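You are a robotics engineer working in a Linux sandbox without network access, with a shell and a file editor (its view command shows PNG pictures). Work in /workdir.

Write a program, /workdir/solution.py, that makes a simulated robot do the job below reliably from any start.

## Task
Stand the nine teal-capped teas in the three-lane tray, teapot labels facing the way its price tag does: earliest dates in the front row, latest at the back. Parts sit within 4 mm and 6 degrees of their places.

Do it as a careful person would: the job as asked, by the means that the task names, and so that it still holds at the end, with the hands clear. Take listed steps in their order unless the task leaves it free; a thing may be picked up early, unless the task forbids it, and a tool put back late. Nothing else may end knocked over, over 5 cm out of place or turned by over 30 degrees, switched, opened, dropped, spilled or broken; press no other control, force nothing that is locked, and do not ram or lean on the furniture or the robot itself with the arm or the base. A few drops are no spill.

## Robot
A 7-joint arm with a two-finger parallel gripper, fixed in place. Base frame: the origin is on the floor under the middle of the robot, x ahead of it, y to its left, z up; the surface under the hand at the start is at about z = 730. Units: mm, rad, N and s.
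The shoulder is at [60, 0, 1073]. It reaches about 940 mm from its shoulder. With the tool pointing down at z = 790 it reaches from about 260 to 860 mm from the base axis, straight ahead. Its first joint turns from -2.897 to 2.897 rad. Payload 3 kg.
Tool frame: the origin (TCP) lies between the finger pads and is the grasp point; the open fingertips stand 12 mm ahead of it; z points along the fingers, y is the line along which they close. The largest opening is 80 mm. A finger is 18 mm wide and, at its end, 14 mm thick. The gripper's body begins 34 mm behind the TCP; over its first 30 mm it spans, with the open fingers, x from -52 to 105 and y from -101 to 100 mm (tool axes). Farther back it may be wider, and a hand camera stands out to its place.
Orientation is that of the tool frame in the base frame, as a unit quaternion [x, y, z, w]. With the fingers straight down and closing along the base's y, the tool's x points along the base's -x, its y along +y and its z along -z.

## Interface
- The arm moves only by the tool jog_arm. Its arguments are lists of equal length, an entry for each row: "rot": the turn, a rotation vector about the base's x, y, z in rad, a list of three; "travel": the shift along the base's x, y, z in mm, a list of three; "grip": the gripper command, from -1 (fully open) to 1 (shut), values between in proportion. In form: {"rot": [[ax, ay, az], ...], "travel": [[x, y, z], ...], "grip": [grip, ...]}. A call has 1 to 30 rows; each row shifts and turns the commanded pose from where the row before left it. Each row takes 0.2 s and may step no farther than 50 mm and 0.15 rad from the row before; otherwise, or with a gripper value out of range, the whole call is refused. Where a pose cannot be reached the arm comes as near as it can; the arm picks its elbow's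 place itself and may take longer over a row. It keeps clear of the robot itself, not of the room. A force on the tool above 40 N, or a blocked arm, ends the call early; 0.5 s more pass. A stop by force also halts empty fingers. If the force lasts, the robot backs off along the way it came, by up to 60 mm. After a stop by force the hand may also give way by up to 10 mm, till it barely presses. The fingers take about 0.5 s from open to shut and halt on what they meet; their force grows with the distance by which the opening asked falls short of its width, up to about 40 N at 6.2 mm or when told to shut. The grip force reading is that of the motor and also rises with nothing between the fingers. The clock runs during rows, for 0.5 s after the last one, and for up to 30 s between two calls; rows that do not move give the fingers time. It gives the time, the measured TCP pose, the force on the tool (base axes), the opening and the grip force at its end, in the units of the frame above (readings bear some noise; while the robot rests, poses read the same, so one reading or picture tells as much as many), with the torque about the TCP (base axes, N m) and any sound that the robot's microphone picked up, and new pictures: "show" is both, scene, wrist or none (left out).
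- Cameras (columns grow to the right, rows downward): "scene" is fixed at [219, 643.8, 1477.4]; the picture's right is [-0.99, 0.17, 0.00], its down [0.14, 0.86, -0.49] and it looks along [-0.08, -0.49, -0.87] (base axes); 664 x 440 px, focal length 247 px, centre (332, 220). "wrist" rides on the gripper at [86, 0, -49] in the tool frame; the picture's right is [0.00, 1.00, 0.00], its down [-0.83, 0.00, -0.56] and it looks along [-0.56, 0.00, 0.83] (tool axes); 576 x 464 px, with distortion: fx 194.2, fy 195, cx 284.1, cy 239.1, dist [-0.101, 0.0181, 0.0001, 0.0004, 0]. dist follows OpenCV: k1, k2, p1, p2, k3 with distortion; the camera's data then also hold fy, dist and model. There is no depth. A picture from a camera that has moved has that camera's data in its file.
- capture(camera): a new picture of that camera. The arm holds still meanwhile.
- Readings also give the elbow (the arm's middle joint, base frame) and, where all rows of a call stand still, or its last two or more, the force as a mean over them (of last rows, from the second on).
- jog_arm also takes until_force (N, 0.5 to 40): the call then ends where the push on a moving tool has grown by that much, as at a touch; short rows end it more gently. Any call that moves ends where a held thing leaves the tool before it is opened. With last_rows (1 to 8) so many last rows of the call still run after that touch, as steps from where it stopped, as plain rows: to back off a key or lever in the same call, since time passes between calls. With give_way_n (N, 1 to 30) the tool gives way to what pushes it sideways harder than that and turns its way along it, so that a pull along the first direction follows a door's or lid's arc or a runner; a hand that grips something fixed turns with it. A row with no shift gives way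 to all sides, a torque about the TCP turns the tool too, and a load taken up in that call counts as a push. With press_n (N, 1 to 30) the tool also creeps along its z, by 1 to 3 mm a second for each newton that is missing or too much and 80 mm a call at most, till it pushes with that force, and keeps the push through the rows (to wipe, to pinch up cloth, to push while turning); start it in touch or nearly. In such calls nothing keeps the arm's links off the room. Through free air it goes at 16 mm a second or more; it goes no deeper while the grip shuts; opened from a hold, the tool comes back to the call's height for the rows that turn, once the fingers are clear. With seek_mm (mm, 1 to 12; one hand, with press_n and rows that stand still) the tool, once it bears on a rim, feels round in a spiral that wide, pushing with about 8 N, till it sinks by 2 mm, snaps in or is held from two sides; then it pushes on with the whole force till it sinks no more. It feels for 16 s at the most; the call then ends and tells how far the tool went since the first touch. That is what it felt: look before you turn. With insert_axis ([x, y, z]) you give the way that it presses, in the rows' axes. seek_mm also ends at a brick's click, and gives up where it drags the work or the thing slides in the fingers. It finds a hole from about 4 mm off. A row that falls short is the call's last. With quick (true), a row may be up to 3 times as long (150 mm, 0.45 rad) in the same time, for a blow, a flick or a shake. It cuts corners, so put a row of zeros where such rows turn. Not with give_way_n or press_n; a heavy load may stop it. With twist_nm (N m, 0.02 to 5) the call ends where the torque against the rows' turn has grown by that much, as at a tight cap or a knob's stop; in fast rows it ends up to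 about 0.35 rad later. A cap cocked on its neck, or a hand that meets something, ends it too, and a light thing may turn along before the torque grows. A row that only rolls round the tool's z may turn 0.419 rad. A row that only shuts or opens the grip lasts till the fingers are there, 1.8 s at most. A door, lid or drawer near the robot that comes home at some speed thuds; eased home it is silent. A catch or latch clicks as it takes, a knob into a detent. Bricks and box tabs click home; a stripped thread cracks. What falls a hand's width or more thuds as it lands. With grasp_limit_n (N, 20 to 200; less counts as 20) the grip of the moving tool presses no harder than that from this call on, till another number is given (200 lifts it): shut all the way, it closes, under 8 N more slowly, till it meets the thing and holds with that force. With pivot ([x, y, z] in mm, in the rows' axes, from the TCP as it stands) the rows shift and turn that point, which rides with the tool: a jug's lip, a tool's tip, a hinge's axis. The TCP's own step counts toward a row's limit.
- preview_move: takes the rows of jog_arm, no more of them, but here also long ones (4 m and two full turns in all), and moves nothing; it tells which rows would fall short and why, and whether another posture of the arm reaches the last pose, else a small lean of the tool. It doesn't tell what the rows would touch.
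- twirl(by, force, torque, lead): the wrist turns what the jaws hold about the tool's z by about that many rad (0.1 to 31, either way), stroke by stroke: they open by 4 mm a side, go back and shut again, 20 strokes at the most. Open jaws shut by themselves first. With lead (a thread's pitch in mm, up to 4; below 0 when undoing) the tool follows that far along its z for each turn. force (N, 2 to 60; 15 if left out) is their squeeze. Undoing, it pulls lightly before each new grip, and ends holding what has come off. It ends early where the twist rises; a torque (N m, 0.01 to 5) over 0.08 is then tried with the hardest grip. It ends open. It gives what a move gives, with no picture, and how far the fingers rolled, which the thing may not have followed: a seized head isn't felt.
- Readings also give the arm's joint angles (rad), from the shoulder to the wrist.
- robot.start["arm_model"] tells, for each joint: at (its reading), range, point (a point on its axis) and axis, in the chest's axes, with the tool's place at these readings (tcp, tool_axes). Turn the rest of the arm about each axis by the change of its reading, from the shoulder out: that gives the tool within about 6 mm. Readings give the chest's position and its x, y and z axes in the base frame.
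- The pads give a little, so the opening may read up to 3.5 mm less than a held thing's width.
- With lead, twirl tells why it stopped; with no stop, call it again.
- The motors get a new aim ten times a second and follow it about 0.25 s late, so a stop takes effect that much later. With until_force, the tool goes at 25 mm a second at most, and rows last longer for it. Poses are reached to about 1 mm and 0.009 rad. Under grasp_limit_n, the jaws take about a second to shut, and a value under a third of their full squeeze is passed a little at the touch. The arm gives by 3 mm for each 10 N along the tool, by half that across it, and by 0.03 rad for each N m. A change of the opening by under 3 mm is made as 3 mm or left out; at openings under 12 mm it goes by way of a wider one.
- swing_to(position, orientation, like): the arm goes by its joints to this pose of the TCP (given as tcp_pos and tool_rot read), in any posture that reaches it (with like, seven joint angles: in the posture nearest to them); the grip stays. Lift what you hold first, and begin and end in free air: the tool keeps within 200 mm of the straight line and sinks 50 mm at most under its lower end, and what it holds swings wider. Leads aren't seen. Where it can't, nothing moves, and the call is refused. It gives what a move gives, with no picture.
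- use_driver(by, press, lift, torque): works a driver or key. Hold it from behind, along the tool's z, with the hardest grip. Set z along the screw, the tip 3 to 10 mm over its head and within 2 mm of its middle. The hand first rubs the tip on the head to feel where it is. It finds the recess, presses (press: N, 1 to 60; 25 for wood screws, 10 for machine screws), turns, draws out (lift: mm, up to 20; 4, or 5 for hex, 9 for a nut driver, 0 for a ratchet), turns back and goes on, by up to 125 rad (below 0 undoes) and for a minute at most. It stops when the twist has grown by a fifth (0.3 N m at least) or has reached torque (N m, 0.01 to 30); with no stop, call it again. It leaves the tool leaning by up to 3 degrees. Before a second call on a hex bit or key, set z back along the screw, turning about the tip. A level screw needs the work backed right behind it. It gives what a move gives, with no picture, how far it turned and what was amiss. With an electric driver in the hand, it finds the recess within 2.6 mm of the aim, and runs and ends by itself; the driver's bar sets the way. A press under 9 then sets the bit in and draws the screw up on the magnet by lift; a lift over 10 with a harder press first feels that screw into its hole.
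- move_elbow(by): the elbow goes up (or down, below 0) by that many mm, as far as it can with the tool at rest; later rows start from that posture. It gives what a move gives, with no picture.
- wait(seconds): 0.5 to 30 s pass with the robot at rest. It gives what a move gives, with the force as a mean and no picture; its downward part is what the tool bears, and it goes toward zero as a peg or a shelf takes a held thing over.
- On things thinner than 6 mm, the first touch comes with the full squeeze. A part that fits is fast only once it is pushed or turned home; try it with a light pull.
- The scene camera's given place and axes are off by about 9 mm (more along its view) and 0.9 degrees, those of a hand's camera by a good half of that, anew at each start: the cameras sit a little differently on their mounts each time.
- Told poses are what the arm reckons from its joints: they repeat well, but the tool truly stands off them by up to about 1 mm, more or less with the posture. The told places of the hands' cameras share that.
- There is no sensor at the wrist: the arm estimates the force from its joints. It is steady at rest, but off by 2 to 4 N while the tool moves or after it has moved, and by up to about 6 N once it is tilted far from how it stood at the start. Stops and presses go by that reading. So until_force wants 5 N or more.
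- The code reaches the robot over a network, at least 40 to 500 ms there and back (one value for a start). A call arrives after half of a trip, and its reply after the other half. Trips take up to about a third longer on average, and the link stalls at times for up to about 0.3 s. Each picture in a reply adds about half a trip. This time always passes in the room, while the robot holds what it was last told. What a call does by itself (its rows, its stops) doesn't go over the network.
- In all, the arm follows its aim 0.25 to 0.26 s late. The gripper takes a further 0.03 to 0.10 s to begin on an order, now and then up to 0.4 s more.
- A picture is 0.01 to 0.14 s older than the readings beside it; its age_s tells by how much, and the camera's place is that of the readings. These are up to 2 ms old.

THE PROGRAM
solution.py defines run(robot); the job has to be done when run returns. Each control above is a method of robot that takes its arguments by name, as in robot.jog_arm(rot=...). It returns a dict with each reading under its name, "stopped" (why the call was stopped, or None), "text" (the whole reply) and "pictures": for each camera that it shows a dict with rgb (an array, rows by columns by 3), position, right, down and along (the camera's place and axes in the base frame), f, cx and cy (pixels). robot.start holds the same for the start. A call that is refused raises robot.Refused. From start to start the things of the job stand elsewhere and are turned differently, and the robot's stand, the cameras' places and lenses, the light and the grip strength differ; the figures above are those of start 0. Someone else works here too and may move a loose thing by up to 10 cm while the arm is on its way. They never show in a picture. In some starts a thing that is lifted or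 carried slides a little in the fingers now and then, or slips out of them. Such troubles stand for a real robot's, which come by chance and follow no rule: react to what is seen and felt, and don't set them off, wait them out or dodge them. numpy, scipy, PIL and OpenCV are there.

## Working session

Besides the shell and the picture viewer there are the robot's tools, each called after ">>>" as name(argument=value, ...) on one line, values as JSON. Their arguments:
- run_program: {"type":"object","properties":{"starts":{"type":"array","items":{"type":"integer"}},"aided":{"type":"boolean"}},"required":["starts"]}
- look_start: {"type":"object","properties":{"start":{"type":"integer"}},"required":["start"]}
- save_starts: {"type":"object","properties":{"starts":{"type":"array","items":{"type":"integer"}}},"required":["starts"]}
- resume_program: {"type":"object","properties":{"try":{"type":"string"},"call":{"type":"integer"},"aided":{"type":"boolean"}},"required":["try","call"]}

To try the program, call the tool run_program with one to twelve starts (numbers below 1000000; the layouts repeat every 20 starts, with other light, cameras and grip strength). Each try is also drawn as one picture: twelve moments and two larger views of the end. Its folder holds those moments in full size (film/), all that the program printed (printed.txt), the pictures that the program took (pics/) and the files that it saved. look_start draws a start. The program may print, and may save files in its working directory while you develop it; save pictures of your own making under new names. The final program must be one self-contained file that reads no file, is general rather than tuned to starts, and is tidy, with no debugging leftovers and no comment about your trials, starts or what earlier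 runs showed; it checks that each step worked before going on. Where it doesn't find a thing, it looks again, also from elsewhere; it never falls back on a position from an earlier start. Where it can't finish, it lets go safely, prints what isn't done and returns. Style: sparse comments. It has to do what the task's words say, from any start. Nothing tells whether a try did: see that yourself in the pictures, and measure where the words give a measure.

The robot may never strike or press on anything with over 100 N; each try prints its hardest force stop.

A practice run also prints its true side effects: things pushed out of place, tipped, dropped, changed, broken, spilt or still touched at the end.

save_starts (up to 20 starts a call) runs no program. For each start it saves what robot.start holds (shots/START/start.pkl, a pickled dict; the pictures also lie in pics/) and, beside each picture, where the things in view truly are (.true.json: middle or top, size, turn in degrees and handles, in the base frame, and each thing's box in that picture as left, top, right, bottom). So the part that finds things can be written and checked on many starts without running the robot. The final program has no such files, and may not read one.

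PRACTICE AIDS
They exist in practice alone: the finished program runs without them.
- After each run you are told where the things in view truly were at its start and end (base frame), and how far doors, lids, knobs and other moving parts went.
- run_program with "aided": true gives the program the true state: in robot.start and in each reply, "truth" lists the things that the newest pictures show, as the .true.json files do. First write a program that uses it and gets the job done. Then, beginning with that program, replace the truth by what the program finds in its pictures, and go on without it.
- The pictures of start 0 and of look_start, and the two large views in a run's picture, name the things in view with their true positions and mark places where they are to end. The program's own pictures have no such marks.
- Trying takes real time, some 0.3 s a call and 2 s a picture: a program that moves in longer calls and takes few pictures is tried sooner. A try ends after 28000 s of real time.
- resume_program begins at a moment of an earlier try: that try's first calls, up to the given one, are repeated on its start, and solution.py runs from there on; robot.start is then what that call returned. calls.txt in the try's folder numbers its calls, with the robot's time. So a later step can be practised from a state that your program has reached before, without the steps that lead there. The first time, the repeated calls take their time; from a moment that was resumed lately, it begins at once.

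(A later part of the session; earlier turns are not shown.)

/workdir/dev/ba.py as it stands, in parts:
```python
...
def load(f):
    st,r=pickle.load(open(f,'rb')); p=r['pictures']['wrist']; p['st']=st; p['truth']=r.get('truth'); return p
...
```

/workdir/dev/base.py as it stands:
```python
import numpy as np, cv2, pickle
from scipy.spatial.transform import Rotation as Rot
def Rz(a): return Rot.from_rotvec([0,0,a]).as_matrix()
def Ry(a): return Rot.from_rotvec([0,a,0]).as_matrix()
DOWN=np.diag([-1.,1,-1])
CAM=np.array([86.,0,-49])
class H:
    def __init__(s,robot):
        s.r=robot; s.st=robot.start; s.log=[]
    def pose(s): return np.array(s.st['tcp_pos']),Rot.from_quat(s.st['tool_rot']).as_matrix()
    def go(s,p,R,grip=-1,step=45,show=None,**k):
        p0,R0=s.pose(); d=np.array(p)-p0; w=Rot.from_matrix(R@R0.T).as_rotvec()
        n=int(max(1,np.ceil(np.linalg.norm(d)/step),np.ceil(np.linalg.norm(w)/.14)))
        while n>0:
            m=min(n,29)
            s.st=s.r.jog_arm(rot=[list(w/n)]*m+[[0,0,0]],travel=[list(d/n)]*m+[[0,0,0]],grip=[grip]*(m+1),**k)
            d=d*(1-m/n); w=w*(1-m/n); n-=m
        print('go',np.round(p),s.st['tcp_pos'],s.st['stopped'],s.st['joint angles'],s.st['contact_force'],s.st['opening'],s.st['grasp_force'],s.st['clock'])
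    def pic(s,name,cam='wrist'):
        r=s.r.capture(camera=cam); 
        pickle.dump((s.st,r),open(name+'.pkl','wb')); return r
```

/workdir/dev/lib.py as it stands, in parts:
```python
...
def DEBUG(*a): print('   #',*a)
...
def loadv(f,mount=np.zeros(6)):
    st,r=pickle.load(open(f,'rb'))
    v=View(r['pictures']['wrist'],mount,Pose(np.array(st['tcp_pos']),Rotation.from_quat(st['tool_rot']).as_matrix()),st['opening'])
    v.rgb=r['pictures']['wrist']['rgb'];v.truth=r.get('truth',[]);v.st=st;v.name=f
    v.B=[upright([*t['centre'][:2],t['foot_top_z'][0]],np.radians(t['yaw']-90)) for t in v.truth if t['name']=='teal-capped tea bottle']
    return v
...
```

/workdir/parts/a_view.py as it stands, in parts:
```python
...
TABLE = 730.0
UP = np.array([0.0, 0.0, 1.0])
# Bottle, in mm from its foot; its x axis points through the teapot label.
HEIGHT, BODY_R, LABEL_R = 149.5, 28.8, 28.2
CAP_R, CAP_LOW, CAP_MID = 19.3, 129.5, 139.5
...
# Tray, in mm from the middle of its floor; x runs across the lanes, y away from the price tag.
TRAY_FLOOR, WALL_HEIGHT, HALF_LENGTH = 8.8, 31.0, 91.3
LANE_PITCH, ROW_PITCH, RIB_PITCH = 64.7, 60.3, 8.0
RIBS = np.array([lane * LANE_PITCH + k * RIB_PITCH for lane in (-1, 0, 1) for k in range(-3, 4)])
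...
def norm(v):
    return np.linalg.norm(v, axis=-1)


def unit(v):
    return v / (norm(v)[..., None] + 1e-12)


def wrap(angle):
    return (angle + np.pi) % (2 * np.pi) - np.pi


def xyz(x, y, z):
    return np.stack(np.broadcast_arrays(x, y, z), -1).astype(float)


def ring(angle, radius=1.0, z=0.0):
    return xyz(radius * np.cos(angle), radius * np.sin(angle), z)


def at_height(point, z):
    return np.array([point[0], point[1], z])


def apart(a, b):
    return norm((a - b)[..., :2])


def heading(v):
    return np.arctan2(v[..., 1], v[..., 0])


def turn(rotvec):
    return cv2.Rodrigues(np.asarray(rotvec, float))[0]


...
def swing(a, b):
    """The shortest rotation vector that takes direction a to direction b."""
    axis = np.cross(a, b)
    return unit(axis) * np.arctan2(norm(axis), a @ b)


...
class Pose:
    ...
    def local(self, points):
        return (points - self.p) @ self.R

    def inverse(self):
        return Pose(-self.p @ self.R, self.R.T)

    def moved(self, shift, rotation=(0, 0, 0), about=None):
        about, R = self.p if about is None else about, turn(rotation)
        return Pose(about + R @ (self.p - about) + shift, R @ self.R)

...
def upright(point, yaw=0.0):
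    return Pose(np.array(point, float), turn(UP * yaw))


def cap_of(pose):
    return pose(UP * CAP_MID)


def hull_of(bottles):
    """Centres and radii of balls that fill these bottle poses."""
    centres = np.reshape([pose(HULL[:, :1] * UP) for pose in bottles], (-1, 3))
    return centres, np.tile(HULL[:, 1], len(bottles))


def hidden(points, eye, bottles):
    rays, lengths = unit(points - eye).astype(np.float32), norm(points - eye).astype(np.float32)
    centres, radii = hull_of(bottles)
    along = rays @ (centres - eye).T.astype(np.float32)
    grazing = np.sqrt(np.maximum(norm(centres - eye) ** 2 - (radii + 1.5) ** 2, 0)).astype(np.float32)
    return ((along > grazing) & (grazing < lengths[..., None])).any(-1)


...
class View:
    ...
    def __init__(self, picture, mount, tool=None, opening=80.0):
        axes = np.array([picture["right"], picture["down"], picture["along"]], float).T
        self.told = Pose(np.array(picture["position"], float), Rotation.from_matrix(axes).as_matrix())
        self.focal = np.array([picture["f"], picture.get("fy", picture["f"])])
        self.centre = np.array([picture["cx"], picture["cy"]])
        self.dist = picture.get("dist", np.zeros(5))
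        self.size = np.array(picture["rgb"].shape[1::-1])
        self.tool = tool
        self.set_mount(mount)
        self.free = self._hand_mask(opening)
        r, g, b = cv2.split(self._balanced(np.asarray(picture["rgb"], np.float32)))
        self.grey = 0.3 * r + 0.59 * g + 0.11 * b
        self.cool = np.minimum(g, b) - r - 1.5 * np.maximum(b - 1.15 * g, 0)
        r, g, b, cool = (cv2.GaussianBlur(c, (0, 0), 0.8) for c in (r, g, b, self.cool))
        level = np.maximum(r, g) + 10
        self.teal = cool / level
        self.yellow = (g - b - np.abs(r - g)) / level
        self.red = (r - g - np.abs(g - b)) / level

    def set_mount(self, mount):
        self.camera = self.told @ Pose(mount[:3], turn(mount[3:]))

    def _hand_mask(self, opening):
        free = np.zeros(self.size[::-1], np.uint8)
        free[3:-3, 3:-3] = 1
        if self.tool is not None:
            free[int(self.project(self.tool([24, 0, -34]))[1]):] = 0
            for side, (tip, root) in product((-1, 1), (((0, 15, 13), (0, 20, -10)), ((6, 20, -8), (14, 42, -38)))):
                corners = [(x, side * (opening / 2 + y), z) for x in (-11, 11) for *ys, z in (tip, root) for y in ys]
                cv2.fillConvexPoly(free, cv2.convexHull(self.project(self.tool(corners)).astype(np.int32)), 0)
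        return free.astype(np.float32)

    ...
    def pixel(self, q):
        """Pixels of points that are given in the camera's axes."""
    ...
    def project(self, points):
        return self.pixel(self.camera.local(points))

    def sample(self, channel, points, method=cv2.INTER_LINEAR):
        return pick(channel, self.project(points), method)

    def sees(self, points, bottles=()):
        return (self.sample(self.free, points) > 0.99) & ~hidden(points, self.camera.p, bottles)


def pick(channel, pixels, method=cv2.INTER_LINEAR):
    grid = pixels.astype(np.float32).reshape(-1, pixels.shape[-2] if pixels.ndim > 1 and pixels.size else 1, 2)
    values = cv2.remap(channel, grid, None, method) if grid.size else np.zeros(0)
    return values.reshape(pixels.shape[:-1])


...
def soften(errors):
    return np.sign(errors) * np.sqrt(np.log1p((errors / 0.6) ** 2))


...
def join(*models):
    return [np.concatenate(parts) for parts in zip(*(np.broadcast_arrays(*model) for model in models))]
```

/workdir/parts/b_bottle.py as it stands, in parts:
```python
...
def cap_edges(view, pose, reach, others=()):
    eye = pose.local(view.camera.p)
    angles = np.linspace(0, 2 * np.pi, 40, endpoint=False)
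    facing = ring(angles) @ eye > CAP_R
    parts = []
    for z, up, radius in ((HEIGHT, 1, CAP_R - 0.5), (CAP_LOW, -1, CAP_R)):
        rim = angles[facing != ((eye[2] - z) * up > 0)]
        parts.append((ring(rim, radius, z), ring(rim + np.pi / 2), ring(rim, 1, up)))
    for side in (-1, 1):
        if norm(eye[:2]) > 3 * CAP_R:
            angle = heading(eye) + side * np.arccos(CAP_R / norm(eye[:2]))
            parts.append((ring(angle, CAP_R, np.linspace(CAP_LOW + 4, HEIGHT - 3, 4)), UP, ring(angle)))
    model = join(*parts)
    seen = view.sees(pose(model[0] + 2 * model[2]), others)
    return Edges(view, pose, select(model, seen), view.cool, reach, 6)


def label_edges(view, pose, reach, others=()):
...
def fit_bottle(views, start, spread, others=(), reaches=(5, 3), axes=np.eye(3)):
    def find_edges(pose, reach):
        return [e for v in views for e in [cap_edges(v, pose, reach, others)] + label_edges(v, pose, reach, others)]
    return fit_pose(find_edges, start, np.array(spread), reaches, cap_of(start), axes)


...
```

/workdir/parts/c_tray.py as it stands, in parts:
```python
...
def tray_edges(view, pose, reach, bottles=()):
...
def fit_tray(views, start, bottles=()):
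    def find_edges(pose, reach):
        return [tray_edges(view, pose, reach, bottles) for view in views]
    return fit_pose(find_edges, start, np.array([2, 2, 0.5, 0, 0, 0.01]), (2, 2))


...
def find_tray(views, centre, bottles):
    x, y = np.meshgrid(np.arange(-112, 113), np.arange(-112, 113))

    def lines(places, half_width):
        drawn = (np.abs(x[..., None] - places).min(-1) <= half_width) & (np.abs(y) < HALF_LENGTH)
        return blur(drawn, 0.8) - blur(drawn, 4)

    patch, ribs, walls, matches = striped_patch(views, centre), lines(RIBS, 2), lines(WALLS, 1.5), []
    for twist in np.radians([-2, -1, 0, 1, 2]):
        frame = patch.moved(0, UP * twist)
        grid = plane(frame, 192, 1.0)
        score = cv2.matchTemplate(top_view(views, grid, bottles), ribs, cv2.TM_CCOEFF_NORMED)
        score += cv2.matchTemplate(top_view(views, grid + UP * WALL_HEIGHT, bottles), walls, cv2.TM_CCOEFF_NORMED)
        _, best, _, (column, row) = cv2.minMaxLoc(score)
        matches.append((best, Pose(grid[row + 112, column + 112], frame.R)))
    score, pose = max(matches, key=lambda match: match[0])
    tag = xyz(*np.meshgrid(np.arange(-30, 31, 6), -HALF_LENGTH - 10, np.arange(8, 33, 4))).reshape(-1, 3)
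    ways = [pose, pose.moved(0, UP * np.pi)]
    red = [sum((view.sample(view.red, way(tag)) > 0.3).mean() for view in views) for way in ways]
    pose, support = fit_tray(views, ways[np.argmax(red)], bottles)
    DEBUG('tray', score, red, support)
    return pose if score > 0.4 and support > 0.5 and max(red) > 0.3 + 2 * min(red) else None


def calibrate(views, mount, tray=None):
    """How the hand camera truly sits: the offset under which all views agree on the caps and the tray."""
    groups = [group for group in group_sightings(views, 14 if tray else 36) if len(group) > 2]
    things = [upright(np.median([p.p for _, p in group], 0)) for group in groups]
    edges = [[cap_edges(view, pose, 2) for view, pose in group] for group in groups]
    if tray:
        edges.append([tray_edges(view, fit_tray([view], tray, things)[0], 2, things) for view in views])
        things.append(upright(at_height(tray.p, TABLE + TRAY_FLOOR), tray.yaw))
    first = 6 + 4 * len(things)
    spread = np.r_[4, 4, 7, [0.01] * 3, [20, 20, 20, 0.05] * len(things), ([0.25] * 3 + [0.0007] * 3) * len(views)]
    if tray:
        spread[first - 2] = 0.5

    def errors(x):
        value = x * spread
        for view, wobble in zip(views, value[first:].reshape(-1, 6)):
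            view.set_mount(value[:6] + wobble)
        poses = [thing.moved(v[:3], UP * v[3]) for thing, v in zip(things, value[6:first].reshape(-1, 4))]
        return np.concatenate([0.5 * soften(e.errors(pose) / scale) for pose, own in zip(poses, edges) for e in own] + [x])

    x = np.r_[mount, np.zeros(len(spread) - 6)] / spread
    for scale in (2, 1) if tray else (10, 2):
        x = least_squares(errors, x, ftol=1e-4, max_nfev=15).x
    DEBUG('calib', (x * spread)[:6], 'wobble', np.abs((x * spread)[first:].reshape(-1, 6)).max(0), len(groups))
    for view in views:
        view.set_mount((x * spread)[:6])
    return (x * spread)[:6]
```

View /workdir/dev/m.png

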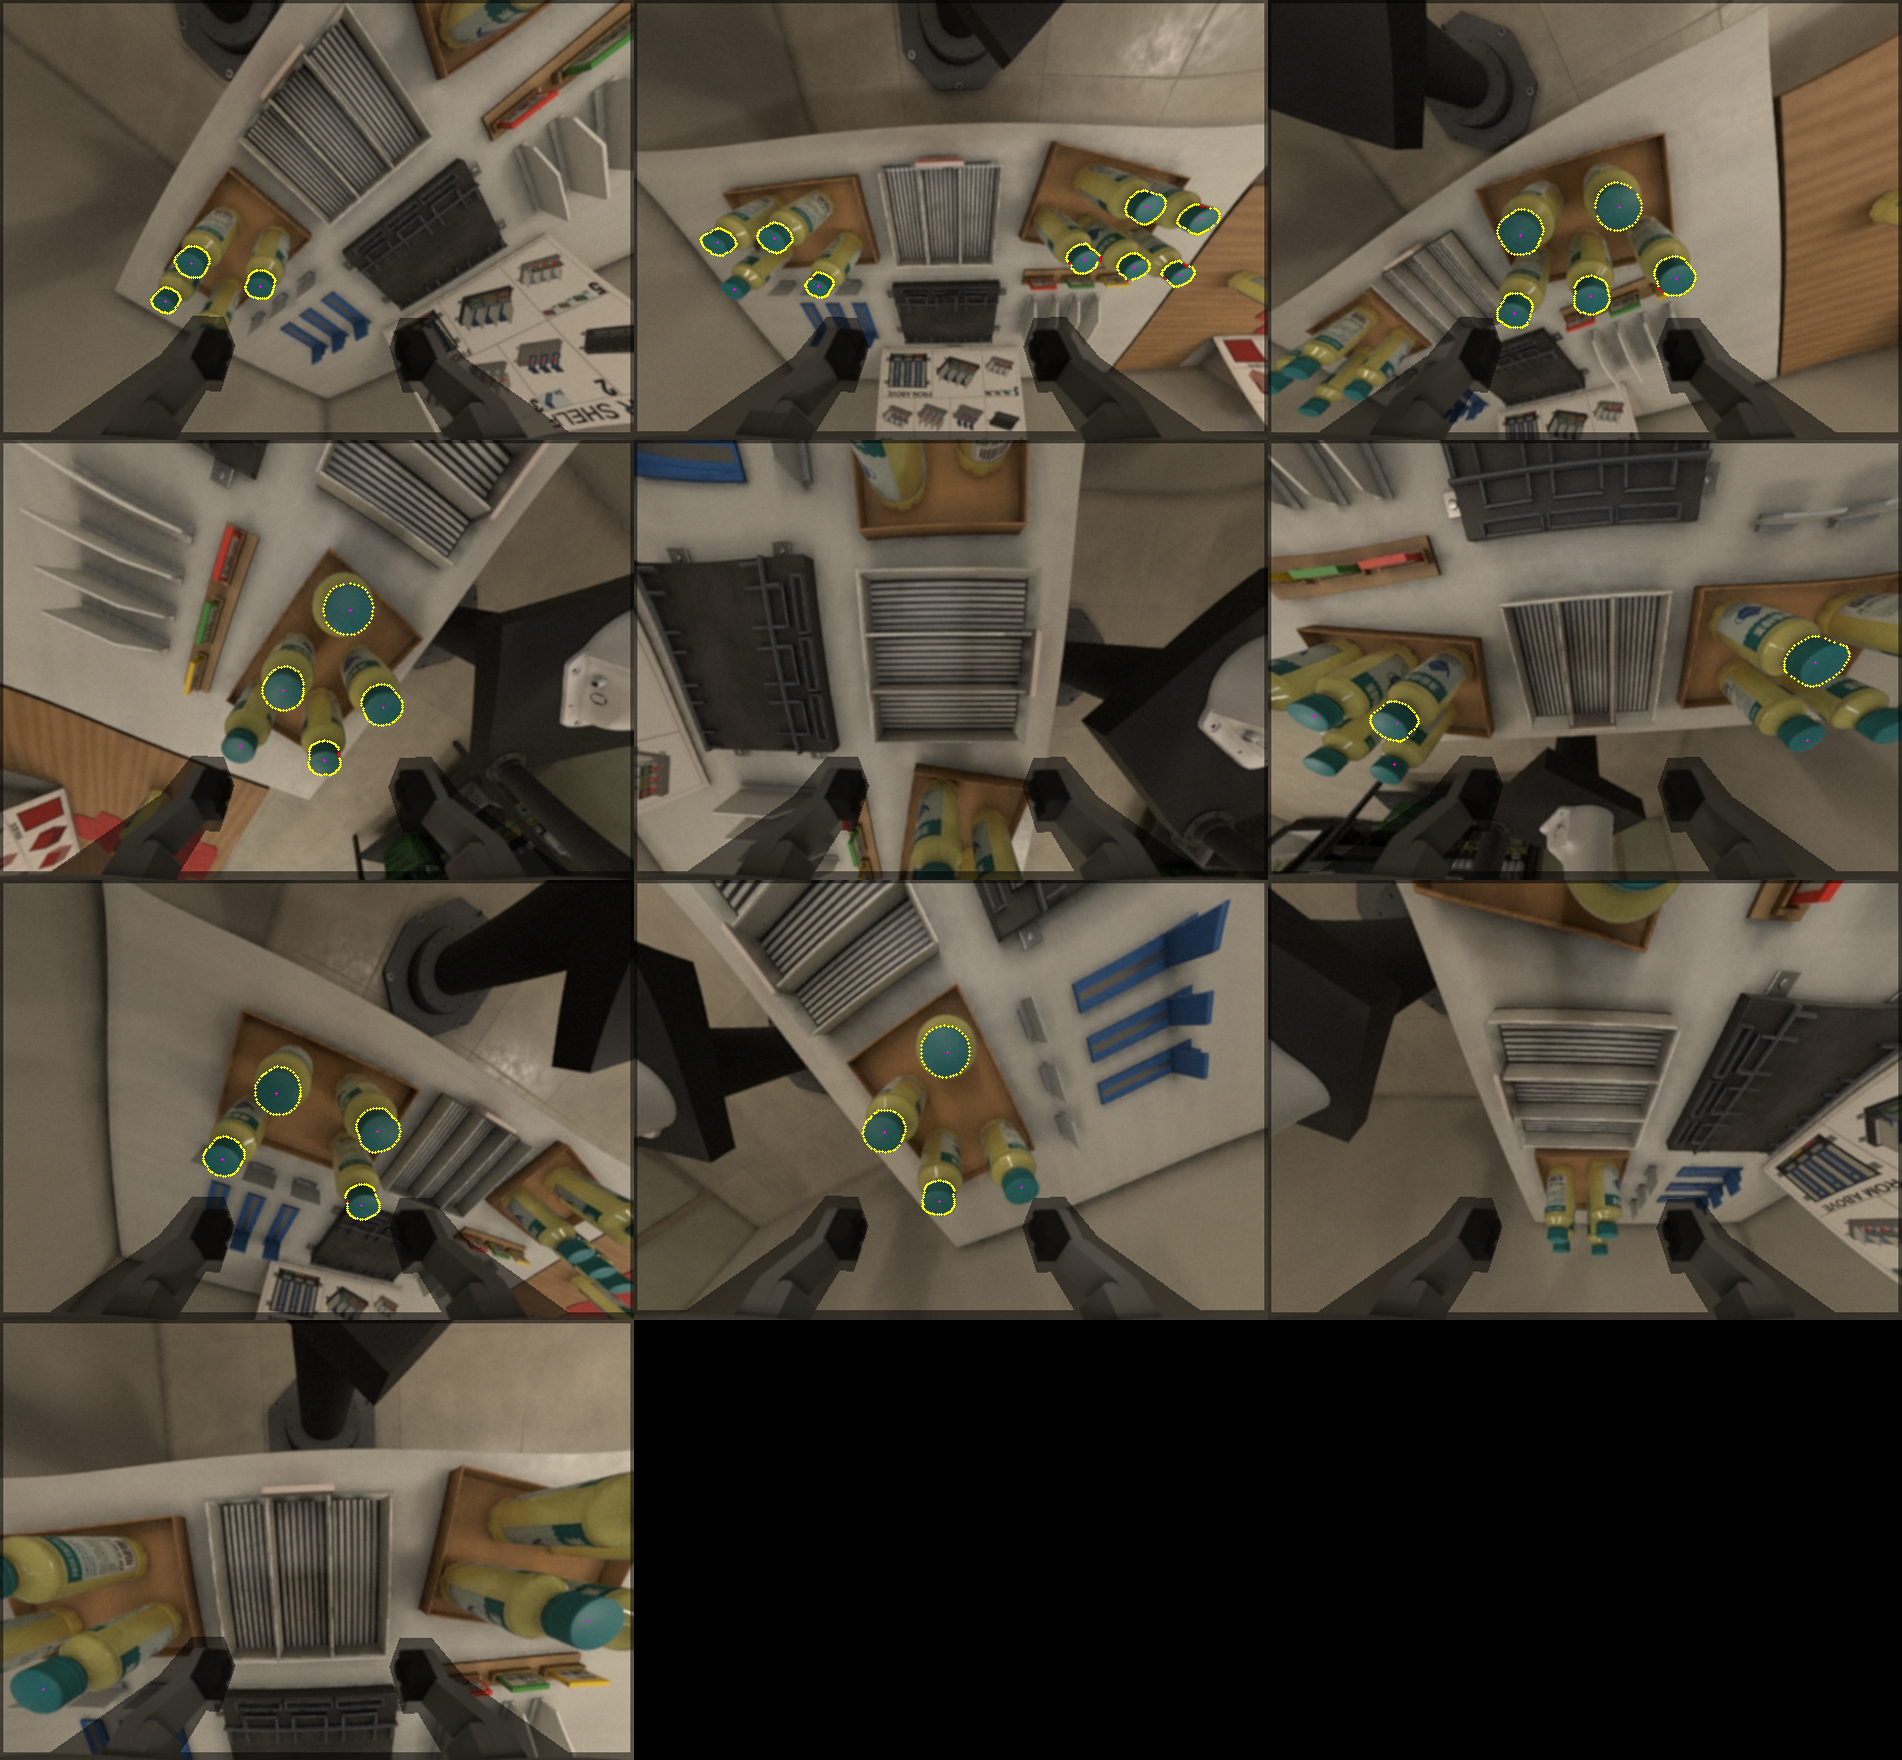

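```bash
cd /workdir; cat > dev/t3.py <<'E'
exec(open('dev/lib.py').read())
import scipy.sparse as sp
names='capR topR H lowR capLow pxbias cx cy labR fHalf bHalf labLow fBand bBand potZ potH potW pitch ribz front back ribw f'.split()
def run(D,files):
    m0=np.load(D+'c.npy');V=[loadv(f,m0) for f in files];B=V[0].B
    t=[t for f in glob.glob(D+'*.pkl') for t in pickle.load(open(f,'rb'))[1]['truth'] if t['name']=='three-lane tray'][0]
    T=upright([*t['centre'][:2],738.8],np.radians(t['yaw']));T=Pose(T([0,3.8,0]),T.R)
    T0=T;T=fit_tray(V,T,B)[0];E=[]
    for i,v in enumerate(V):
        for j,b in enumerate(B):
            O=[o for o in B if o is not b]
            if norm(v.camera.p-cap_of(b))>350 or not v.sees(cap_of(b),O):continue
            p,su=fit_bottle([v],b,(2,2,2,0,0,.02),O,(3,2))
            if su>.5:E+=[(i,j,k,e) for k,e in enumerate([cap_edges(v,p,2,O)]+label_edges(v,p,2,O)) if len(e.points)]
        e=tray_edges(v,fit_tray([v],T,B)[0],2,B)
        if len(e.points)>30:E.append((i,9,3,e))
    n=len(names);N=6+n+30+6*len(V)
    def res(x):
        P=dict(zip(names,x[6:6+n]));ob=x[6+n:36+n].reshape(-1,3);w=x[36+n:].reshape(-1,6);out=[]
        for v,ww in zip(V,w):v.set_mount(m0+x[:6]*[1,1,1,.003,.003,.003]+ww*[.25,.25,.25,.0008,.0008,.0008]);v.centre=np.array([284.1+P['cx'],239.1+P['cy']]);v.focal=np.array([194.2,195])+P['f']
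        for i,j,k,e in E:
            X=e.points.copy();a=heading(X);z=X[:,2].copy();r=norm(X[:,:2]);bias=0
            if k==0:
                top,low=z==HEIGHT,z==CAP_LOW
                X=ring(a,r+np.where(top,P['topR'],np.where(low,P['lowR'],P['capR'])),z+top*P['H']+low*P['capLow']);bias=P['pxbias']
            if k==1:
                fs=np.isclose(abs(a),FRONT_HALF);bs=np.isclose(abs(a),np.pi-BACK_HALF);h=~fs&~bs
                X=ring(a+np.sign(a)*np.radians(fs*P['fHalf']-bs*P['bHalf']),r+P['labR'],z+h*((z==LABEL_LOW)*P['labLow']+(z==FRONT_BAND)*P['fBand']+(z==BACK_BAND)*P['bBand']))
            if k==2: X=ring(a*(1+P['potW']/25.5),r+P['labR'],z+P['potZ']+(z-POT_Z)*P['potH']/11.5)
            if k==3:
                X[:,0]+=np.round(X[:,0]/LANE_PITCH)*P['pitch']+(abs(X[:,1])<90)*(X[:,0]-RIBS[abs(X[:,:1]-RIBS).argmin(1)])/2*P['ribw'];X[:,2]+=P['ribz']+738.8-T.p[2];X[:,1]+=(X[:,1]>90)*P['back']-(X[:,1]<-90)*P['front']
            pose=(B+[T])[j].moved(np.r_[ob[j,:2],0],UP*np.radians(ob[j,2]))
            out.append(soften(((e.view.project(pose(X))-e.pixels)*e.normals).sum(1)+bias))
        return np.concatenate(out+[x[:36+n]/5,x[36+n:]])
    rows=[]
    for i,j,k,e in E:
        s=np.zeros(N);s[:6+n]=1;s[6+n+3*j:9+n+3*j]=1;s[36+n+6*i:42+n+6*i]=1;rows.append(sp.csr_matrix(np.tile(s,(len(e.points),1))))
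    S=least_squares(res,np.zeros(N),jac_sparsity=sp.vstack(rows+[sp.eye(N)]),max_nfev=15,x_scale='jac');x=S.x
    print(D,m0,'\n ',m0+x[:6]*[1,1,1,.003,.003,.003],'med',np.median(abs(S.fun))*.6,'wob',x[36+n:].reshape(-1,6).std(0))
    print('  ',' '.join(f'{a}={b:.2f}' for a,b in zip(names,x[6:])));ob=x[6+n:36+n].reshape(-1,3);print('   bottles',ob[:9].mean(0),ob[:9].std(0),'tray',T0.local(T.p+np.r_[ob[9,:2],0]))
run('runs/004_start0/',sorted(glob.glob('runs/004_start0/t*.pkl')+glob.glob('runs/003_start0/*.pkl')))
for s in (10,9,18,12):
    D=f'runs/005_start{s}/';run(D,sorted(glob.glob(D+'*s.pkl')+glob.glob(D+'*d?.pkl')))
E
time python3 dev/t3.py
```

```text
runs/004_start0/ [-0.605   1.3599  1.5373  0.0022  0.0008  0.0014] 
  [-0.9535  1.2792  1.8156  0.0011 -0.0009  0.0022] med 0.13206556496335206 wob [0.4287 0.4043 0.5288 0.4772 0.3486 0.4875]
   capR=-0.14 topR=-0.34 H=0.15 lowR=-1.24 capLow=-1.19 pxbias=-0.30 cx=-0.66 cy=0.12 labR=0.95 fHalf=2.53 bHalf=-1.45 labLow=1.68 fBand=1.03 bBand=-0.22 potZ=1.59 potH=-0.49 potW=-1.42 pitch=0.31 ribz=-0.32 front=-0.00 back=0.24 ribw=0.06 f=-0.01
   bottles [-0.2387  0.2206  0.4213] [0.393  0.2738 0.9593] tray [-0.3278  0.1605  0.2627]
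runs/005_start10/ [ 0.8971  1.5422 -1.3881 -0.007  -0.0039 -0.0025] 
  [ 0.2601  1.2536 -1.0415 -0.0073 -0.0051 -0.0024] med 0.23285858316713523 wob [0.4869 0.5982 0.6774 0.585  0.5598 0.5399]
   capR=-0.21 topR=-0.21 H=-0.02 lowR=-0.81 capLow=-0.44 pxbias=-0.18 cx=-0.46 cy=0.36 labR=0.99 fHalf=2.83 bHalf=-1.69 labLow=0.89 fBand=1.58 bBand=0.27 potZ=1.68 potH=-0.54 potW=-1.09 pitch=0.30 ribz=-0.27 front=0.27 back=0.73 ribw=0.09 f=0.03
   bottles [-0.0439 -0.0233  0.2821] [0.1929 0.3842 0.1704] tray [-0.1359  0.2186  0.23  ]
runs/005_start9/ [-2.8752  0.7581 10.4913 -0.0027  0.0011  0.0041] 
  [-3.2763  1.6363 10.7695 -0.001   0.0016  0.0033] med 0.26624948594053777 wob [0.4935 0.6    0.6239 0.4953 0.5944 0.6496]
   capR=-0.38 topR=-0.29 H=0.20 lowR=-0.98 capLow=-0.38 pxbias=-0.09 cx=-0.55 cy=0.08 labR=0.92 fHalf=2.66 bHalf=-1.70 labLow=0.97 fBand=1.83 bBand=0.50 potZ=1.89 potH=-0.50 potW=-1.01 pitch=0.32 ribz=0.02 front=0.30 back=0.61 ribw=0.11 f=-0.18
   bottles [0.1614 0.0369 0.0506] [0.249  0.2442 0.1205] tray [-0.0374 -0.286  -0.5227]
runs/005_start18/ [ 2.2867  0.391   2.6613  0.0008  0.0039 -0.0177] 
  [ 1.7367  1.2604  2.1145  0.0006  0.0037 -0.0185] med 0.23708419890231458 wob [0.5146 0.5376 0.6321 0.5569 0.5557 0.4887]
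   capR=-0.28 topR=-0.31 H=-0.12 lowR=-0.88 capLow=-0.46 pxbias=0.03 cx=-0.52 cy=0.20 labR=1.01 fHalf=2.77 bHalf=-1.72 labLow=1.14 fBand=1.44 bBand=0.19 potZ=1.65 potH=-0.42 potW=-0.99 pitch=0.25 ribz=-0.08 front=-0.42 back=0.55 ribw=0.07 f=-0.02
   bottles [-0.0973  0.2761 -0.2765] [0.3087 0.3132 0.1839] tray [-0.0936 -1.116  -0.9984]
runs/005_start12/ [ 0.8631  4.365  -4.4828 -0.0067 -0.0086  0.0029] 
  [ 0.3682  5.3832 -4.4798 -0.006  -0.0079  0.0023] med 0.20213298848411776 wob [0.6583 0.7085 0.6789 0.6539 0.6079 0.7007]
   capR=-0.20 topR=-0.16 H=0.02 lowR=-0.69 capLow=-0.21 pxbias=-0.05 cx=-0.52 cy=0.20 labR=0.98 fHalf=2.82 bHalf=-1.80 labLow=0.90 fBand=1.25 bBand=0.07 potZ=1.96 potH=-0.31 potW=-1.11 pitch=0.24 ribz=0.18 front=-0.33 back=0.53 ribw=0.05 f=-0.29
   bottles [ 0.197  -0.7347 -0.0242] [0.5952 0.3602 0.2016] tray [ 0.5346 -1.5774 -0.5186]
real	2m3.798s
user	2m15.851s
sys	0m0.484s
```

```bash
cd /workdir; python3 - <<'E'
s=open('parts/a_view.py').read()
a=s.index('HEIGHT, BODY_R');b=s.index('HULL =')
s=s[:a]+'''HEIGHT, RADIUS = 149.5, 29.2
CAP_R, CAP_RIM_R, CAP_LOW, CAP_MID = 19.0, 18.4, 129.1, 139.5
LABEL_LOW, LABEL_TOP, FRONT_BAND, BACK_BAND = 25.0, 105.0, 83.5, 92.2
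FRONT_HALF, BACK_HALF = np.radians(67.7), np.radians(49.3)
POT_Z, POT_HALF_HEIGHT, POT_HALF = 58.8, 11.0, np.radians(24.4)
'''+s[b:]
s=s.replace('8.8, 31.0, 91.3','8.8, 31.0, 91.5').replace('64.7, 60.3, 8.0','65.0, 60.6, 8.0').replace('picture["cy"]])','picture["cy"]]) - 0.5').replace('((6, 20, -8), (14, 42, -38))','((3, 20, -8), (4, 44, -40))')
open('parts/a_view.py','w').write(s)
s=open('parts/b_bottle.py').read().replace('LABEL_R','RADIUS')
s=s.replace("for z, up, radius in ((HEIGHT, 1, CAP_R - 0.5), (CAP_LOW, -1, CAP_R)):","for z, up in ((HEIGHT, 1), (CAP_LOW, -1)):").replace("ring(rim, radius, z)","ring(rim, CAP_RIM_R, z)")
open('parts/b_bottle.py','w').write(s)
s=open('parts/c_tray.py').read()
a=s.index('    tag = xyz');b=s.index('def calibrate')
s=s[:a]+'''    pose, support = fit_tray(views, pose, bottles)
    DEBUG('tray', score, support)
    return pose if score > 0.4 and support > 0.5 else None


def shows_tag(view, tray):
    face = xyz(*np.meshgrid(np.arange(-30, 31, 6), -HALF_LENGTH - 11, np.arange(12, 33, 4)))
    return (view.sample(view.red, tray(face)) > 0.25).mean() > 0.4


'''+s[b:]
open('parts/c_tray.py','w').write(s)
E
cat > parts/d_date.py <<'E'
# ---------------------------------------------------------------- reading dates

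# Strokes of a bold sans-serif type in hundredths of an em: advance width, then polylines.
GLYPHS = {
    " ": "28",
    "0": "56|28 64 18 61 12 50 11 34 12 19 18 8 28 4 38 8 43 19 45 34 43 50 38 61 28 64",
    "1": "56|11 53 27 63 30 63 30 5|12 5 48 5",
    "2": "56|11 53 17 62 28 64 39 61 44 50 39 38 17 18 10 6 46 5",
    "3": "56|11 55 17 62 28 64 39 61 43 52 39 41 25 35 40 31 45 20 41 8 28 4 15 7 10 15",
    "4": "56|39 5 39 63 35 63 7 20 50 19",
    "5": "56|44 63 15 63 13 36 22 39 32 40 42 35 46 23 41 9 28 4 16 7 11 14",
    "6": "56|43 58 38 63 29 64 18 60 12 48 11 32 13 16 19 7 29 4 40 8 45 22 41 35 31 39 20 36 12 28",
    "7": "56|9 63 45 63 44 58 31 37 25 21 23 5",
    "8": "56|28 36 16 41 12 51 17 62 28 65 39 62 43 51 39 41 28 36 15 31 10 19 15 7 28 4 41 7 46 19 41 31 28 36",
    "9": "56|12 12 17 6 26 4 38 9 43 20 45 36 42 53 37 62 27 65 15 60 10 46 14 33 24 29 35 31 43 40",
    "A": "72|10 5 33 63 39 63 62 5|18 23 54 23",
    "B": "72|14 35 48 35 58 30 61 19 57 9 45 5 14 5 14 63 43 63 54 60 57 51 53 41 44 36",
    "C": "72|61 53 53 61 39 64 24 61 14 50 11 35 14 19 24 8 39 5 53 8 62 18",
    "D": "72|14 5 14 63 36 63 50 59 59 48 61 35 59 21 50 10 37 5 14 5",
    "E": "67|56 63 14 63 14 5 58 5|14 35 53 35",
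    "F": "61|52 63 14 63 14 5|14 31 51 31",
    "G": "78|62 54 54 61 40 64 24 61 14 50 11 35 14 19 24 8 40 5 54 7 65 14 65 31 44 31",
    "J": "56|26 63 41 63 41 20 37 8 26 4 15 7 9 15",
    "L": "61|14 63 14 5 54 5",
    "M": "83|13 5 13 63 20 63 42 5 63 63 70 63 70 5",
    "N": "72|13 5 13 63 19 63 53 5 59 5 59 63",
    "O": "78|39 64 24 61 14 50 11 35 14 19 24 8 39 5 54 8 64 19 67 35 64 50 54 61 39 64",
    "P": "67|14 5 14 63 39 63 52 59 56 47 52 35 39 30 14 30",
    "R": "72|14 5 14 63 43 63 55 59 59 48 55 36 42 32 14 32|43 30 60 5",
    "S": "67|53 56 46 63 33 65 19 62 13 51 19 41 33 36 49 31 56 20 50 8 34 4 18 7 11 15",
    "T": "61|6 63 55 63|31 63 31 5",
    "U": "72|13 63 13 25 16 13 24 6 36 5 48 6 56 13 59 25 59 63",
    "V": "67|10 63 31 5 36 5 57 63",
    "X": "67|13 63 55 5|54 63 12 5",
    "Y": "67|12 63 33 31 55 63|33 31 33 5",
}
MONTHS = "JAN FEB MAR APR MAY JUN JUL AUG SEP OCT NOV DEC".split()
DATE_Z, EM, GRAIN = 47.5, 6.4, 0.25
# Year, month and day: the texts that may stand there, and their middle along the label in mm.
FIELDS = [([str(year) for year in range(20, 40)], 19.6), (MONTHS, 7.0), ([f"{day:02d}" for day in range(1, 32)], -5.3)]


def on_back_label(along, up):
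    return ring(np.pi + np.asarray(along) / RADIUS, RADIUS, DATE_Z + np.asarray(up))


@lru_cache(maxsize=None)
def ink(text):
    fine = 4
    width, height = round((4.2 * len(text) + 9) / GRAIN), round(14 / GRAIN)
    image = np.zeros((height * fine, width * fine), np.uint8)
    scale = EM / 100 / GRAIN * fine
    glyphs = [GLYPHS[letter].split("|") for letter in text]
    advances = [int(glyph[0]) - 9 * (text[i:i + 2] == "AY") for i, glyph in enumerate(glyphs)]
    left = -sum(advances) / 2
    for glyph, advance in zip(glyphs, advances):
        for stroke in glyph[1:]:
            points = (np.array(stroke.split(), float).reshape(-1, 2) + [left, -34]) * [scale, -scale]
            points += np.array(image.shape[::-1]) / 2
            cv2.polylines(image, [points.astype(np.int32)], False, 255, round(12 * scale))
        left += advance
    return cv2.resize(image.astype(np.float32) / 255, (width, height), interpolation=cv2.INTER_AREA)


def field_evidence(view, pose, texts, middle, others):
    """Log-likelihood of each text at one place of the date line; zeros where nothing is legible."""
    half = 2.4 * len(texts[0]) + 0.3 * (len(texts[0]) - 3)
    ends = on_back_label(middle + np.array([-half, half]), np.array([[-3], [3]]))
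    pixels = view.project(pose(on_back_label(middle + np.array([0, 1, 0]), [0, 0, -1])))
    jacobian = (pixels[1:] - pixels[0]).T
    if not view.sees(pose(ends), others).all() or np.linalg.det(jacobian) < 0.5:
        return np.zeros(len(texts))
    grid = np.meshgrid(middle + np.arange(-half - 2, half + 2, GRAIN), np.arange(4.7, -4.7, -GRAIN))
    strips = []
    for slope in (-0.06, 0, 0.06):
        points = pose(on_back_label(grid[0], grid[1] + slope * (grid[0] - middle)))
        grey = view.sample(view.grey, points, cv2.INTER_LANCZOS4)
        light = np.polyval(np.polyfit(grid[0][0], grey.mean(0), 1), grid[0][0])
        strips.append((1 - grey / np.maximum(light, 1)).astype(np.float32))
    ticks = np.arange(-14, 15) * GRAIN
    spread = norm(np.stack(np.meshgrid(ticks, ticks), -1) @ jacobian.T)
    size = (round(2 * half / GRAIN), round(5.8 / GRAIN))
    matches = []
    for sharpness in (0.6, 0.85, 1.15, 1.5):
        kernel = np.exp(-0.5 * (spread / sharpness) ** 2)
        drawn = [cv2.filter2D(ink(text), -1, kernel) for text in texts]
        drawn = [cv2.getRectSubPix(d, size, ((d.shape[1] - 1) / 2, (d.shape[0] - 1) / 2)) for d in drawn]
        matches.append([max(cv2.matchTemplate(s, d, cv2.TM_CCOEFF_NORMED).max() for s in strips) for d in drawn])
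    match = np.clip(max(matches, key=max), 0, 1)
    DEBUG('field', [(texts[i], round(float(match[i]), 3)) for i in np.argsort(-match)[:3]], np.round(np.linalg.svd(jacobian)[1], 2), np.argmax(np.max(matches, 1)))
    if match.max() < 0.7:
        return np.zeros(len(texts))
    misfit = np.log(1.03 - match ** 2)
    return 6 * min(np.linalg.svd(jacobian)[1][1], 2.0) ** 2 * (misfit.min() - misfit)


def date_evidence(view, pose, others):
    return [field_evidence(view, pose, texts, middle, others) for texts, middle in FIELDS]


def pooled(*evidences):
    return [sum(parts) for parts in zip(*evidences)]


def margins(evidence):
    return np.array([np.diff(np.sort(scores))[-1] for scores in evidence])


def decide_dates(evidences):
    """(year, month, day) indices for each bottle; readings that hardly differ count as one batch."""
    def fit(group):
        return sum(scores.max() for scores in pooled(*(evidences[i] for i in group)))

    groups = [[i] for i in range(len(evidences))]
    while len(groups) > 1:
        loss, a, b = min((fit(a) + fit(b) - fit(a + b), a, b) for a, b in combinations(groups, 2))
        if loss > 5:
            break
        groups = [group for group in groups if group not in (a, b)] + [a + b]
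    dates = {i: tuple(int(scores.argmax()) for scores in pooled(*(evidences[k] for k in group)))
             for group in groups for i in group}
    return [dates[i] for i in range(len(evidences))]


def date_text(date):
    return " ".join(texts[i] for (texts, _), i in zip(FIELDS[::-1], date[::-1]))


E
cat > parts/e_plan.py <<'E'
# ---------------------------------------------------------------- planning

SHOULDER = np.array([60.0, 0.0, 1073.0])
DOWN = np.diag([-1.0, 1.0, -1.0])
CLUTTER_TOP = TABLE + 62
ROLL_MIDDLE, ROLL_RANGE = np.pi / 4, 2.7
HAND = np.array(
    [(x, y, -54, 20) for x in (-28, -7, 14) for y in range(-84, 85, 24)]
    + [(0, y, -85, 32) for y in (-70, -35, 35, 70)] + [(0, 0, z, 56) for z in (-110, -160, -210)]
    + [(93, y, -57, 23) for y in (-13, 13)] + [(65, 0, -78, 18)], float)


def tool_axes(yaw, pitch=0.0):
    """Fingers down and the camera looking along yaw; a positive pitch raises its gaze."""
    return turn(UP * yaw) @ turn([0, -pitch, 0]) @ DOWN


def lean_and_yaw(R):
    lean = swing(-UP, R[:, 2])
    return lean, heading(-(turn(-lean) @ R)[:, 0])


def bearing(point):
    return heading(point - SHOULDER)


def wrist_roll(tool):
    """How far the last joint stands from the middle of its range."""
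    return wrap(lean_and_yaw(tool.R)[1] - bearing(tool.p) - ROLL_MIDDLE)


def stretch(tool):
    flange = tool.p - 207 * tool.axis - SHOULDER
    return norm(flange - 88 * unit(flange - tool.axis * (flange @ tool.axis)))


def reachable(tool):
    return stretch(tool) < 714 and norm(tool.p[:2]) > 315 and abs(wrist_roll(tool)) < ROLL_RANGE


def within_reach(tool):
    outward = ring(bearing(tool.p))
    for _ in range(150):
        if stretch(tool) < 714 and norm(tool.p[:2]) > 315:
            break
        tool = tool.moved(outward * (4 if norm(tool.p[:2]) < 400 else -4))
    return tool


def hand_balls(opening):
    fingers = [(0, side * (opening / 2 + y), z, r) for side in (-1, 1) for y, z, r in ((7, 4, 9), (10, -8, 11), (18, -25, 17))]
    return np.vstack([fingers, HAND])


def lowest_height(places, R, bottles, margin, opening=80.0):
    """How low the TCP may sink straight down at each place before the hand nears a bottle or other things."""
    balls = hand_balls(opening)
    offsets = balls[:, :3] @ R.T
    centres, radii = hull_of(bottles)
    shifted = (centres[None] - offsets[:, None]).reshape(-1, 3)
    reach = (radii[None] + balls[:, 3:] + margin).ravel()
    overlap = reach ** 2 - ((places[:, None, :2] - shifted[:, :2]) ** 2).sum(-1)
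    needed = np.where(overlap > 0, shifted[:, 2] + np.sqrt(np.abs(overlap)), 0)
    return needed.max(1, initial=CLUTTER_TOP + margin + (balls[:, 3] - offsets[:, 2]).max())


def open_ground(points):
    """Half-planes of the space that is known to be free of walls: round these points and toward the robot."""
    outline = np.vstack([p + ring(np.arange(12) * np.pi / 6, 135) for p in [*points, np.zeros(3)]])
    corners = cv2.convexHull(outline[:, :2].astype(np.float32))[:, 0]
    normals = unit(np.roll(corners, -1, 0) - corners)[:, ::-1] * [1, -1]
    return normals, (normals * corners).sum(1)


def stays_inside(places, R, ground):
    normals, limits = ground
    extent = ((HAND[:, :3] @ R.T)[:, :2] @ normals.T + HAND[:, 3:]).max(0)
    return (places[..., :2] @ normals.T + extent < limits).all(-1)


def date_views(pose, others, model):
    """Tool poses from which to read a bottle, with the pixels per mm that each gives on year, month and day."""
    camera = model.tool.inverse() @ model.camera
    ends = np.array([middle + side * 2.2 * len(texts[0]) for texts, middle in FIELDS for side in (-1, 1)])
    marks = pose(on_back_label(ends[:, None] + [0, 1, 0], [0, 0, -1]))
    sides, distances = np.meshgrid(np.radians(np.arange(-48, 85, 12)), (75, 90, 110, 135, 165))
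    eyes = pose(ring(np.pi + sides.ravel(), distances.ravel()))
    near = [pose] + [other for other in others if apart(other.p, pose.p) < 400]
    ground = open_ground([b.p for b in [pose] + others])
    usable = cv2.erode(model.free, np.ones((41, 41)))
    tools, qualities = [], []
    for yaw, pitch in product(np.radians(np.arange(0, 360, 15)), PITCHES):
        R = tool_axes(yaw, pitch)
        places = eyes - R @ camera.p
        places[:, 2] = lowest_height(places, R, near, 8)
        for place in places[stays_inside(places, R, ground)]:
            tool = Pose(place, R)
            eye = tool @ camera
            pixels = model.pixel(eye.local(marks))
            jacobians = pixels[:, 1:] - pixels[:, :1]
            quality = np.linalg.svd(jacobians, compute_uv=False)[:, 1]
            quality *= (np.linalg.det(jacobians) > 0) * pick(usable, pixels[:, 0])
            if quality.max() > 0.7 and reachable(tool) and reachable(Pose(at_height(place, HOVER), R)):
                quality *= ~hidden(marks[:, 0], eye.p, near[1:])
                tools.append(tool)
                qualities.append(quality.reshape(3, 2).min(1))
    return tools, np.reshape(qualities, (-1, 3))


HOVER = TABLE + 215
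PITCHES = (0.0,)
E
cat > dev/t4.py <<'E'
exec(open('dev/lib.py').read())
for s in (10,12):
  D=f'runs/005_start{s}/';v=loadv(D+'002s.pkl',np.load(D+'c.npy'))
  for PITCHES in ((0,),(0,.3),(0,.3,.6)):
    t=time.time();o=[]
    for b in v.B:
        T,Q=date_views(b,[x for x in v.B if x is not b],v);o.append('/'.join(f'{q:.1f}' for q in Q.max(0,initial=0)))
    print(s,PITCHES,*o,round(time.time()-t,1))
E
python3 dev/t4.py
cat dev/base.py > solution.py; cat >> solution.py <<'E'
def run(robot):
    def sh(r): print(r['clock'],r['tcp_pos'],r['tool_rot'],r['joint angles'],r['stopped'])
    print(robot.preview_move(rot=[[0,0,0]],travel=[[900,0,0]],grip=[-1]))
    print(robot.preview_move(rot=[[0,0,0]],travel=[[10,0,0]],grip=[-1]))
    for p,roll in(([250,600,980],2.6),([700,100,980],-2.6),([836,130,960],0),([240,240,960],1)):
        az=np.arctan2(p[1],p[0]-60);psi=az+.785+roll
        try: sh(robot.swing_to(position=p,orientation=list(Rot.from_matrix(Rz(psi)@DOWN).as_quat()),like=[az,.1,0,2.2,0,.8,az-psi]))
        except robot.Refused as e: print(e)
        sh(robot.wait(seconds=.5))
    sh(robot.jog_arm(rot=[[0,0,-.14]]*20,travel=[[10,0,0]]*20,grip=[-1]*20))
    r=robot.move_elbow(by=200);sh(r);print(r['text'][-200:],list(r))
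E
```

```text
10 (0,) 1.4/1.5/0.9 0.7/0.5/0.7 2.0/1.7/1.3 1.5/1.5/2.0 2.6/2.3/2.6 1.4/1.3/1.6 1.2/0.8/0.7 1.2/1.5/1.8 2.3/2.4/2.5 1.6
10 (0, 0.3) 1.4/1.5/1.2 1.2/0.8/1.0 2.2/1.7/1.3 1.8/1.6/2.0 3.0/2.5/2.6 1.6/1.3/1.7 1.7/1.6/1.2 1.4/1.5/2.7 2.8/2.4/3.1 3.4
10 (0, 0.3, 0.6) 1.4/1.5/1.2 1.7/0.9/1.3 2.2/1.7/1.6 1.8/1.7/2.0 3.0/2.5/2.6 1.6/1.3/1.7 1.7/1.6/1.2 1.4/1.6/2.7 2.8/2.4/3.1 5.3
12 (0,) 1.6/1.4/0.9 0.7/0.5/0.3 2.0/1.4/1.4 1.2/1.5/1.9 2.3/2.0/2.6 1.1/1.4/1.1 1.0/0.8/0.7 1.7/2.0/2.5 2.4/2.0/2.5 1.6
12 (0, 0.3) 1.6/1.5/1.3 1.0/0.8/0.9 2.2/1.6/1.7 1.2/1.7/2.3 3.2/2.2/2.6 1.3/1.4/1.7 1.6/1.0/0.7 1.7/2.0/2.7 2.6/2.4/2.7 3.4
12 (0, 0.3, 0.6) 1.6/1.5/1.3 1.2/0.8/0.9 2.2/1.8/1.7 1.2/1.7/2.3 3.2/2.2/2.6 1.3/1.4/1.7 1.6/1.0/0.7 1.7/2.0/2.7 2.6/2.4/2.7 4.9
```

>>> run_program(starts=[12], aided=true)

```text
start 12: the program ran to its end; ended at 32 s after 12 calls; force stops 0; side effects: none; picture: runs/006_start12/film.png
truly, at the start (base frame, mm): teal-capped tea bottle middle [294.0, 710.0, 807.0], turned 148.0 degrees; teal-capped tea bottle middle [350.0, 638.0, 807.0], turned 23.0 degrees; teal-capped tea bottle middle [406.0, 567.0, 807.0], turned 108.0 degrees; teal-capped tea bottle middle [253.0, 620.0, 807.0], turned -172.0 degrees; teal-capped tea bottle middle [309.0, 548.0, 807.0], turned 133.0 degrees; teal-capped tea bottle middle [744.0, 262.0, 807.0], turned 156.0 degrees; teal-capped tea bottle middle [841.0, 130.0, 807.0], turned -29.0 degrees; teal-capped tea bottle middle [751.0, 103.0, 807.0], turned 116.0 degrees; teal-capped tea bottle middle [692.0, 184.0, 807.0], turned 56.0 degrees; teal bottle cap middle [692.0, 184.0, 875.0], turned 56.0 degrees; teal bottle cap middle [751.0, 103.0, 875.0], turned 116.0 degrees
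truly, at the end (base frame, mm): teal-capped tea bottle middle [294.0, 710.0, 807.0], turned 148.0 degrees; teal-capped tea bottle middle [350.0, 638.0, 807.0], turned 23.0 degrees; teal-capped tea bottle middle [406.0, 567.0, 807.0], turned 108.0 degrees; teal-capped tea bottle middle [253.0, 620.0, 807.0], turned -172.0 degrees; teal-capped tea bottle middle [309.0, 548.0, 807.0], turned 133.0 degrees; teal-capped tea bottle middle [744.0, 262.0, 807.0], turned 156.0 degrees; teal-capped tea bottle middle [841.0, 130.0, 807.0], turned -29.0 degrees; teal-capped tea bottle middle [751.0, 103.0, 807.0], turned 116.0 degrees; teal-capped tea bottle middle [692.0, 184.0, 807.0], turned 56.0 degrees; teal bottle cap middle [692.0, 184.0, 875.0], turned 56.0 degrees; three-lane tray middle [541.0, 371.0, 753.0], turned -45.0 degrees; teal bottle cap middle [744.0, 262.0, 875.0], turned 156.0 degrees; teal bottle cap middle [406.0, 567.0, 875.0], turned 108.0 degrees; teal bottle cap middle [309.0, 548.0, 875.0], turned 133.0 degrees; teal bottle cap middle [751.0, 103.0, 875.0], turned 116.0 degrees; shallow tea case middle [757.0, 170.0, 743.0], turned -54.0 degrees
.0, 880.0]}, {'name': 'teal-capped tea bottle', 'centre': [744.0, 262.0, 807.0], 'size': [58.0, 56.0, 146.0], 'yaw': 156.0, 'tilt': 0, 'foot_top_z': [734.0, 880.0]}, {'name': 'teal-capped tea bottle', 'centre': [841.0, 130.0, 807.0], 'size': [58.0, 56.0, 146.0], 'yaw': -29.0, 'tilt': 0, 'foot_top_z': [734.0, 880.0]}, {'name': 'teal-capped tea bottle', 'centre': [751.0, 103.0, 807.0], 'size': [58.0, 56.0, 146.0], 'yaw': 116.0, 'tilt': 0, 'foot_top_z': [734.0, 880.0]}, {'name': 'teal-capped tea bottle', 'centre': [692.0, 184.0, 807.0], 'size': [58.0, 56.0, 146.0], 'yaw': 56.0, 'tilt': 0, 'foot_top_z': [734.0, 880.0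]}, {'name': 'teal bottle cap', 'centre': [692.0, 184.0, 875.0], 'size': [40.0, 39.0, 16.0], 'yaw': 56.0, 'tilt': 0, 'foot_top_z': [867.0, 884.0]}, {'name': 'teal bottle cap', 'centre': [751.0, 103.0, 875.0], 'size': [40.0, 39.0, 16.0], 'yaw': 116.0, 'tilt': 0, 'foot_top_z': [867.0, 884.0]}], 'pictures': {}}
5.5 [249.9, 600.0, 980.6] [0.728, 0.685, 0.001, 0.001] [1.204, 0.333, 0.066, 1.862, -0.03, 0.946, -3.367] None
6.7 [250.1, 599.9, 980.8] [0.729, 0.685, 0.001, 0.001] [1.204, 0.333, 0.066, 1.862, -0.03, 0.946, -3.367] None
14.2 [700.6, 99.6, 980.4] [0.739, 0.674, 0.001, -0.002] [0.524, 0.421, -0.419, 1.773, 0.204, 0.991, 1.686] None
15.3 [700.5, 99.8, 980.4] [0.738, 0.675, 0.001, -0.002] [0.525, 0.421, -0.419, 1.773, 0.204, 0.99, 1.686] None
19.5 [835.4, 129.6, 960.1] [-0.457, 0.889, -0.001, -0.001] [0.14, 0.96, 0.054, 0.873, -0.051, 1.311, -0.766] None
20.6 [835.4, 129.7, 960.3] [-0.456, 0.89, -0.002, -0.001] [0.14, 0.96, 0.054, 0.873, -0.051, 1.309, -0.764] None
24.8 [239.9, 239.7, 960.0] [0.977, -0.214, 0.001, -0.002] [1.183, -0.656, -0.311, 2.974, -0.26, 0.813, -1.595] None
25.9 [240.0, 239.8, 960.0] [0.977, -0.215, 0.0, -0.001] [1.183, -0.656, -0.311, 2.974, -0.258, 0.815, -1.595] None
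30.6 [440.2, 240.1, 959.4] [0.044, 0.999, 0.001, -0.001] [0.616, -0.122, -0.054, 2.531, -0.007, 0.733, 0.654] None
31.5 [440.6, 240.2, 960.3] [0.044, 0.999, 0.001, -0.001] [0.616, -0.122, -0.054, 2.529, -0.007, 0.737, 0.654] None
.007, 0.737, 0.654]
elbow: [98.0, 20.9, 1397.0]
out of reach, approached as far as the arm can: row 1
chest position: [0.1, 0.1, 1073.0]
chest axes: [[1.0, 0.0, 0.0], [0.0, 1.0, 0.0], [0.0, 0.0, 1.0]] ['stopped', 'text', 'clock', 'tcp_pos', 'tool_rot', 'contact_force', 'ft_torque', 'opening', 'grasp_force', 'joint angles', 'elbow', 'out of reach, approached as far as the arm can', 'chest position', 'chest axes', 'truth', 'pictures']
```

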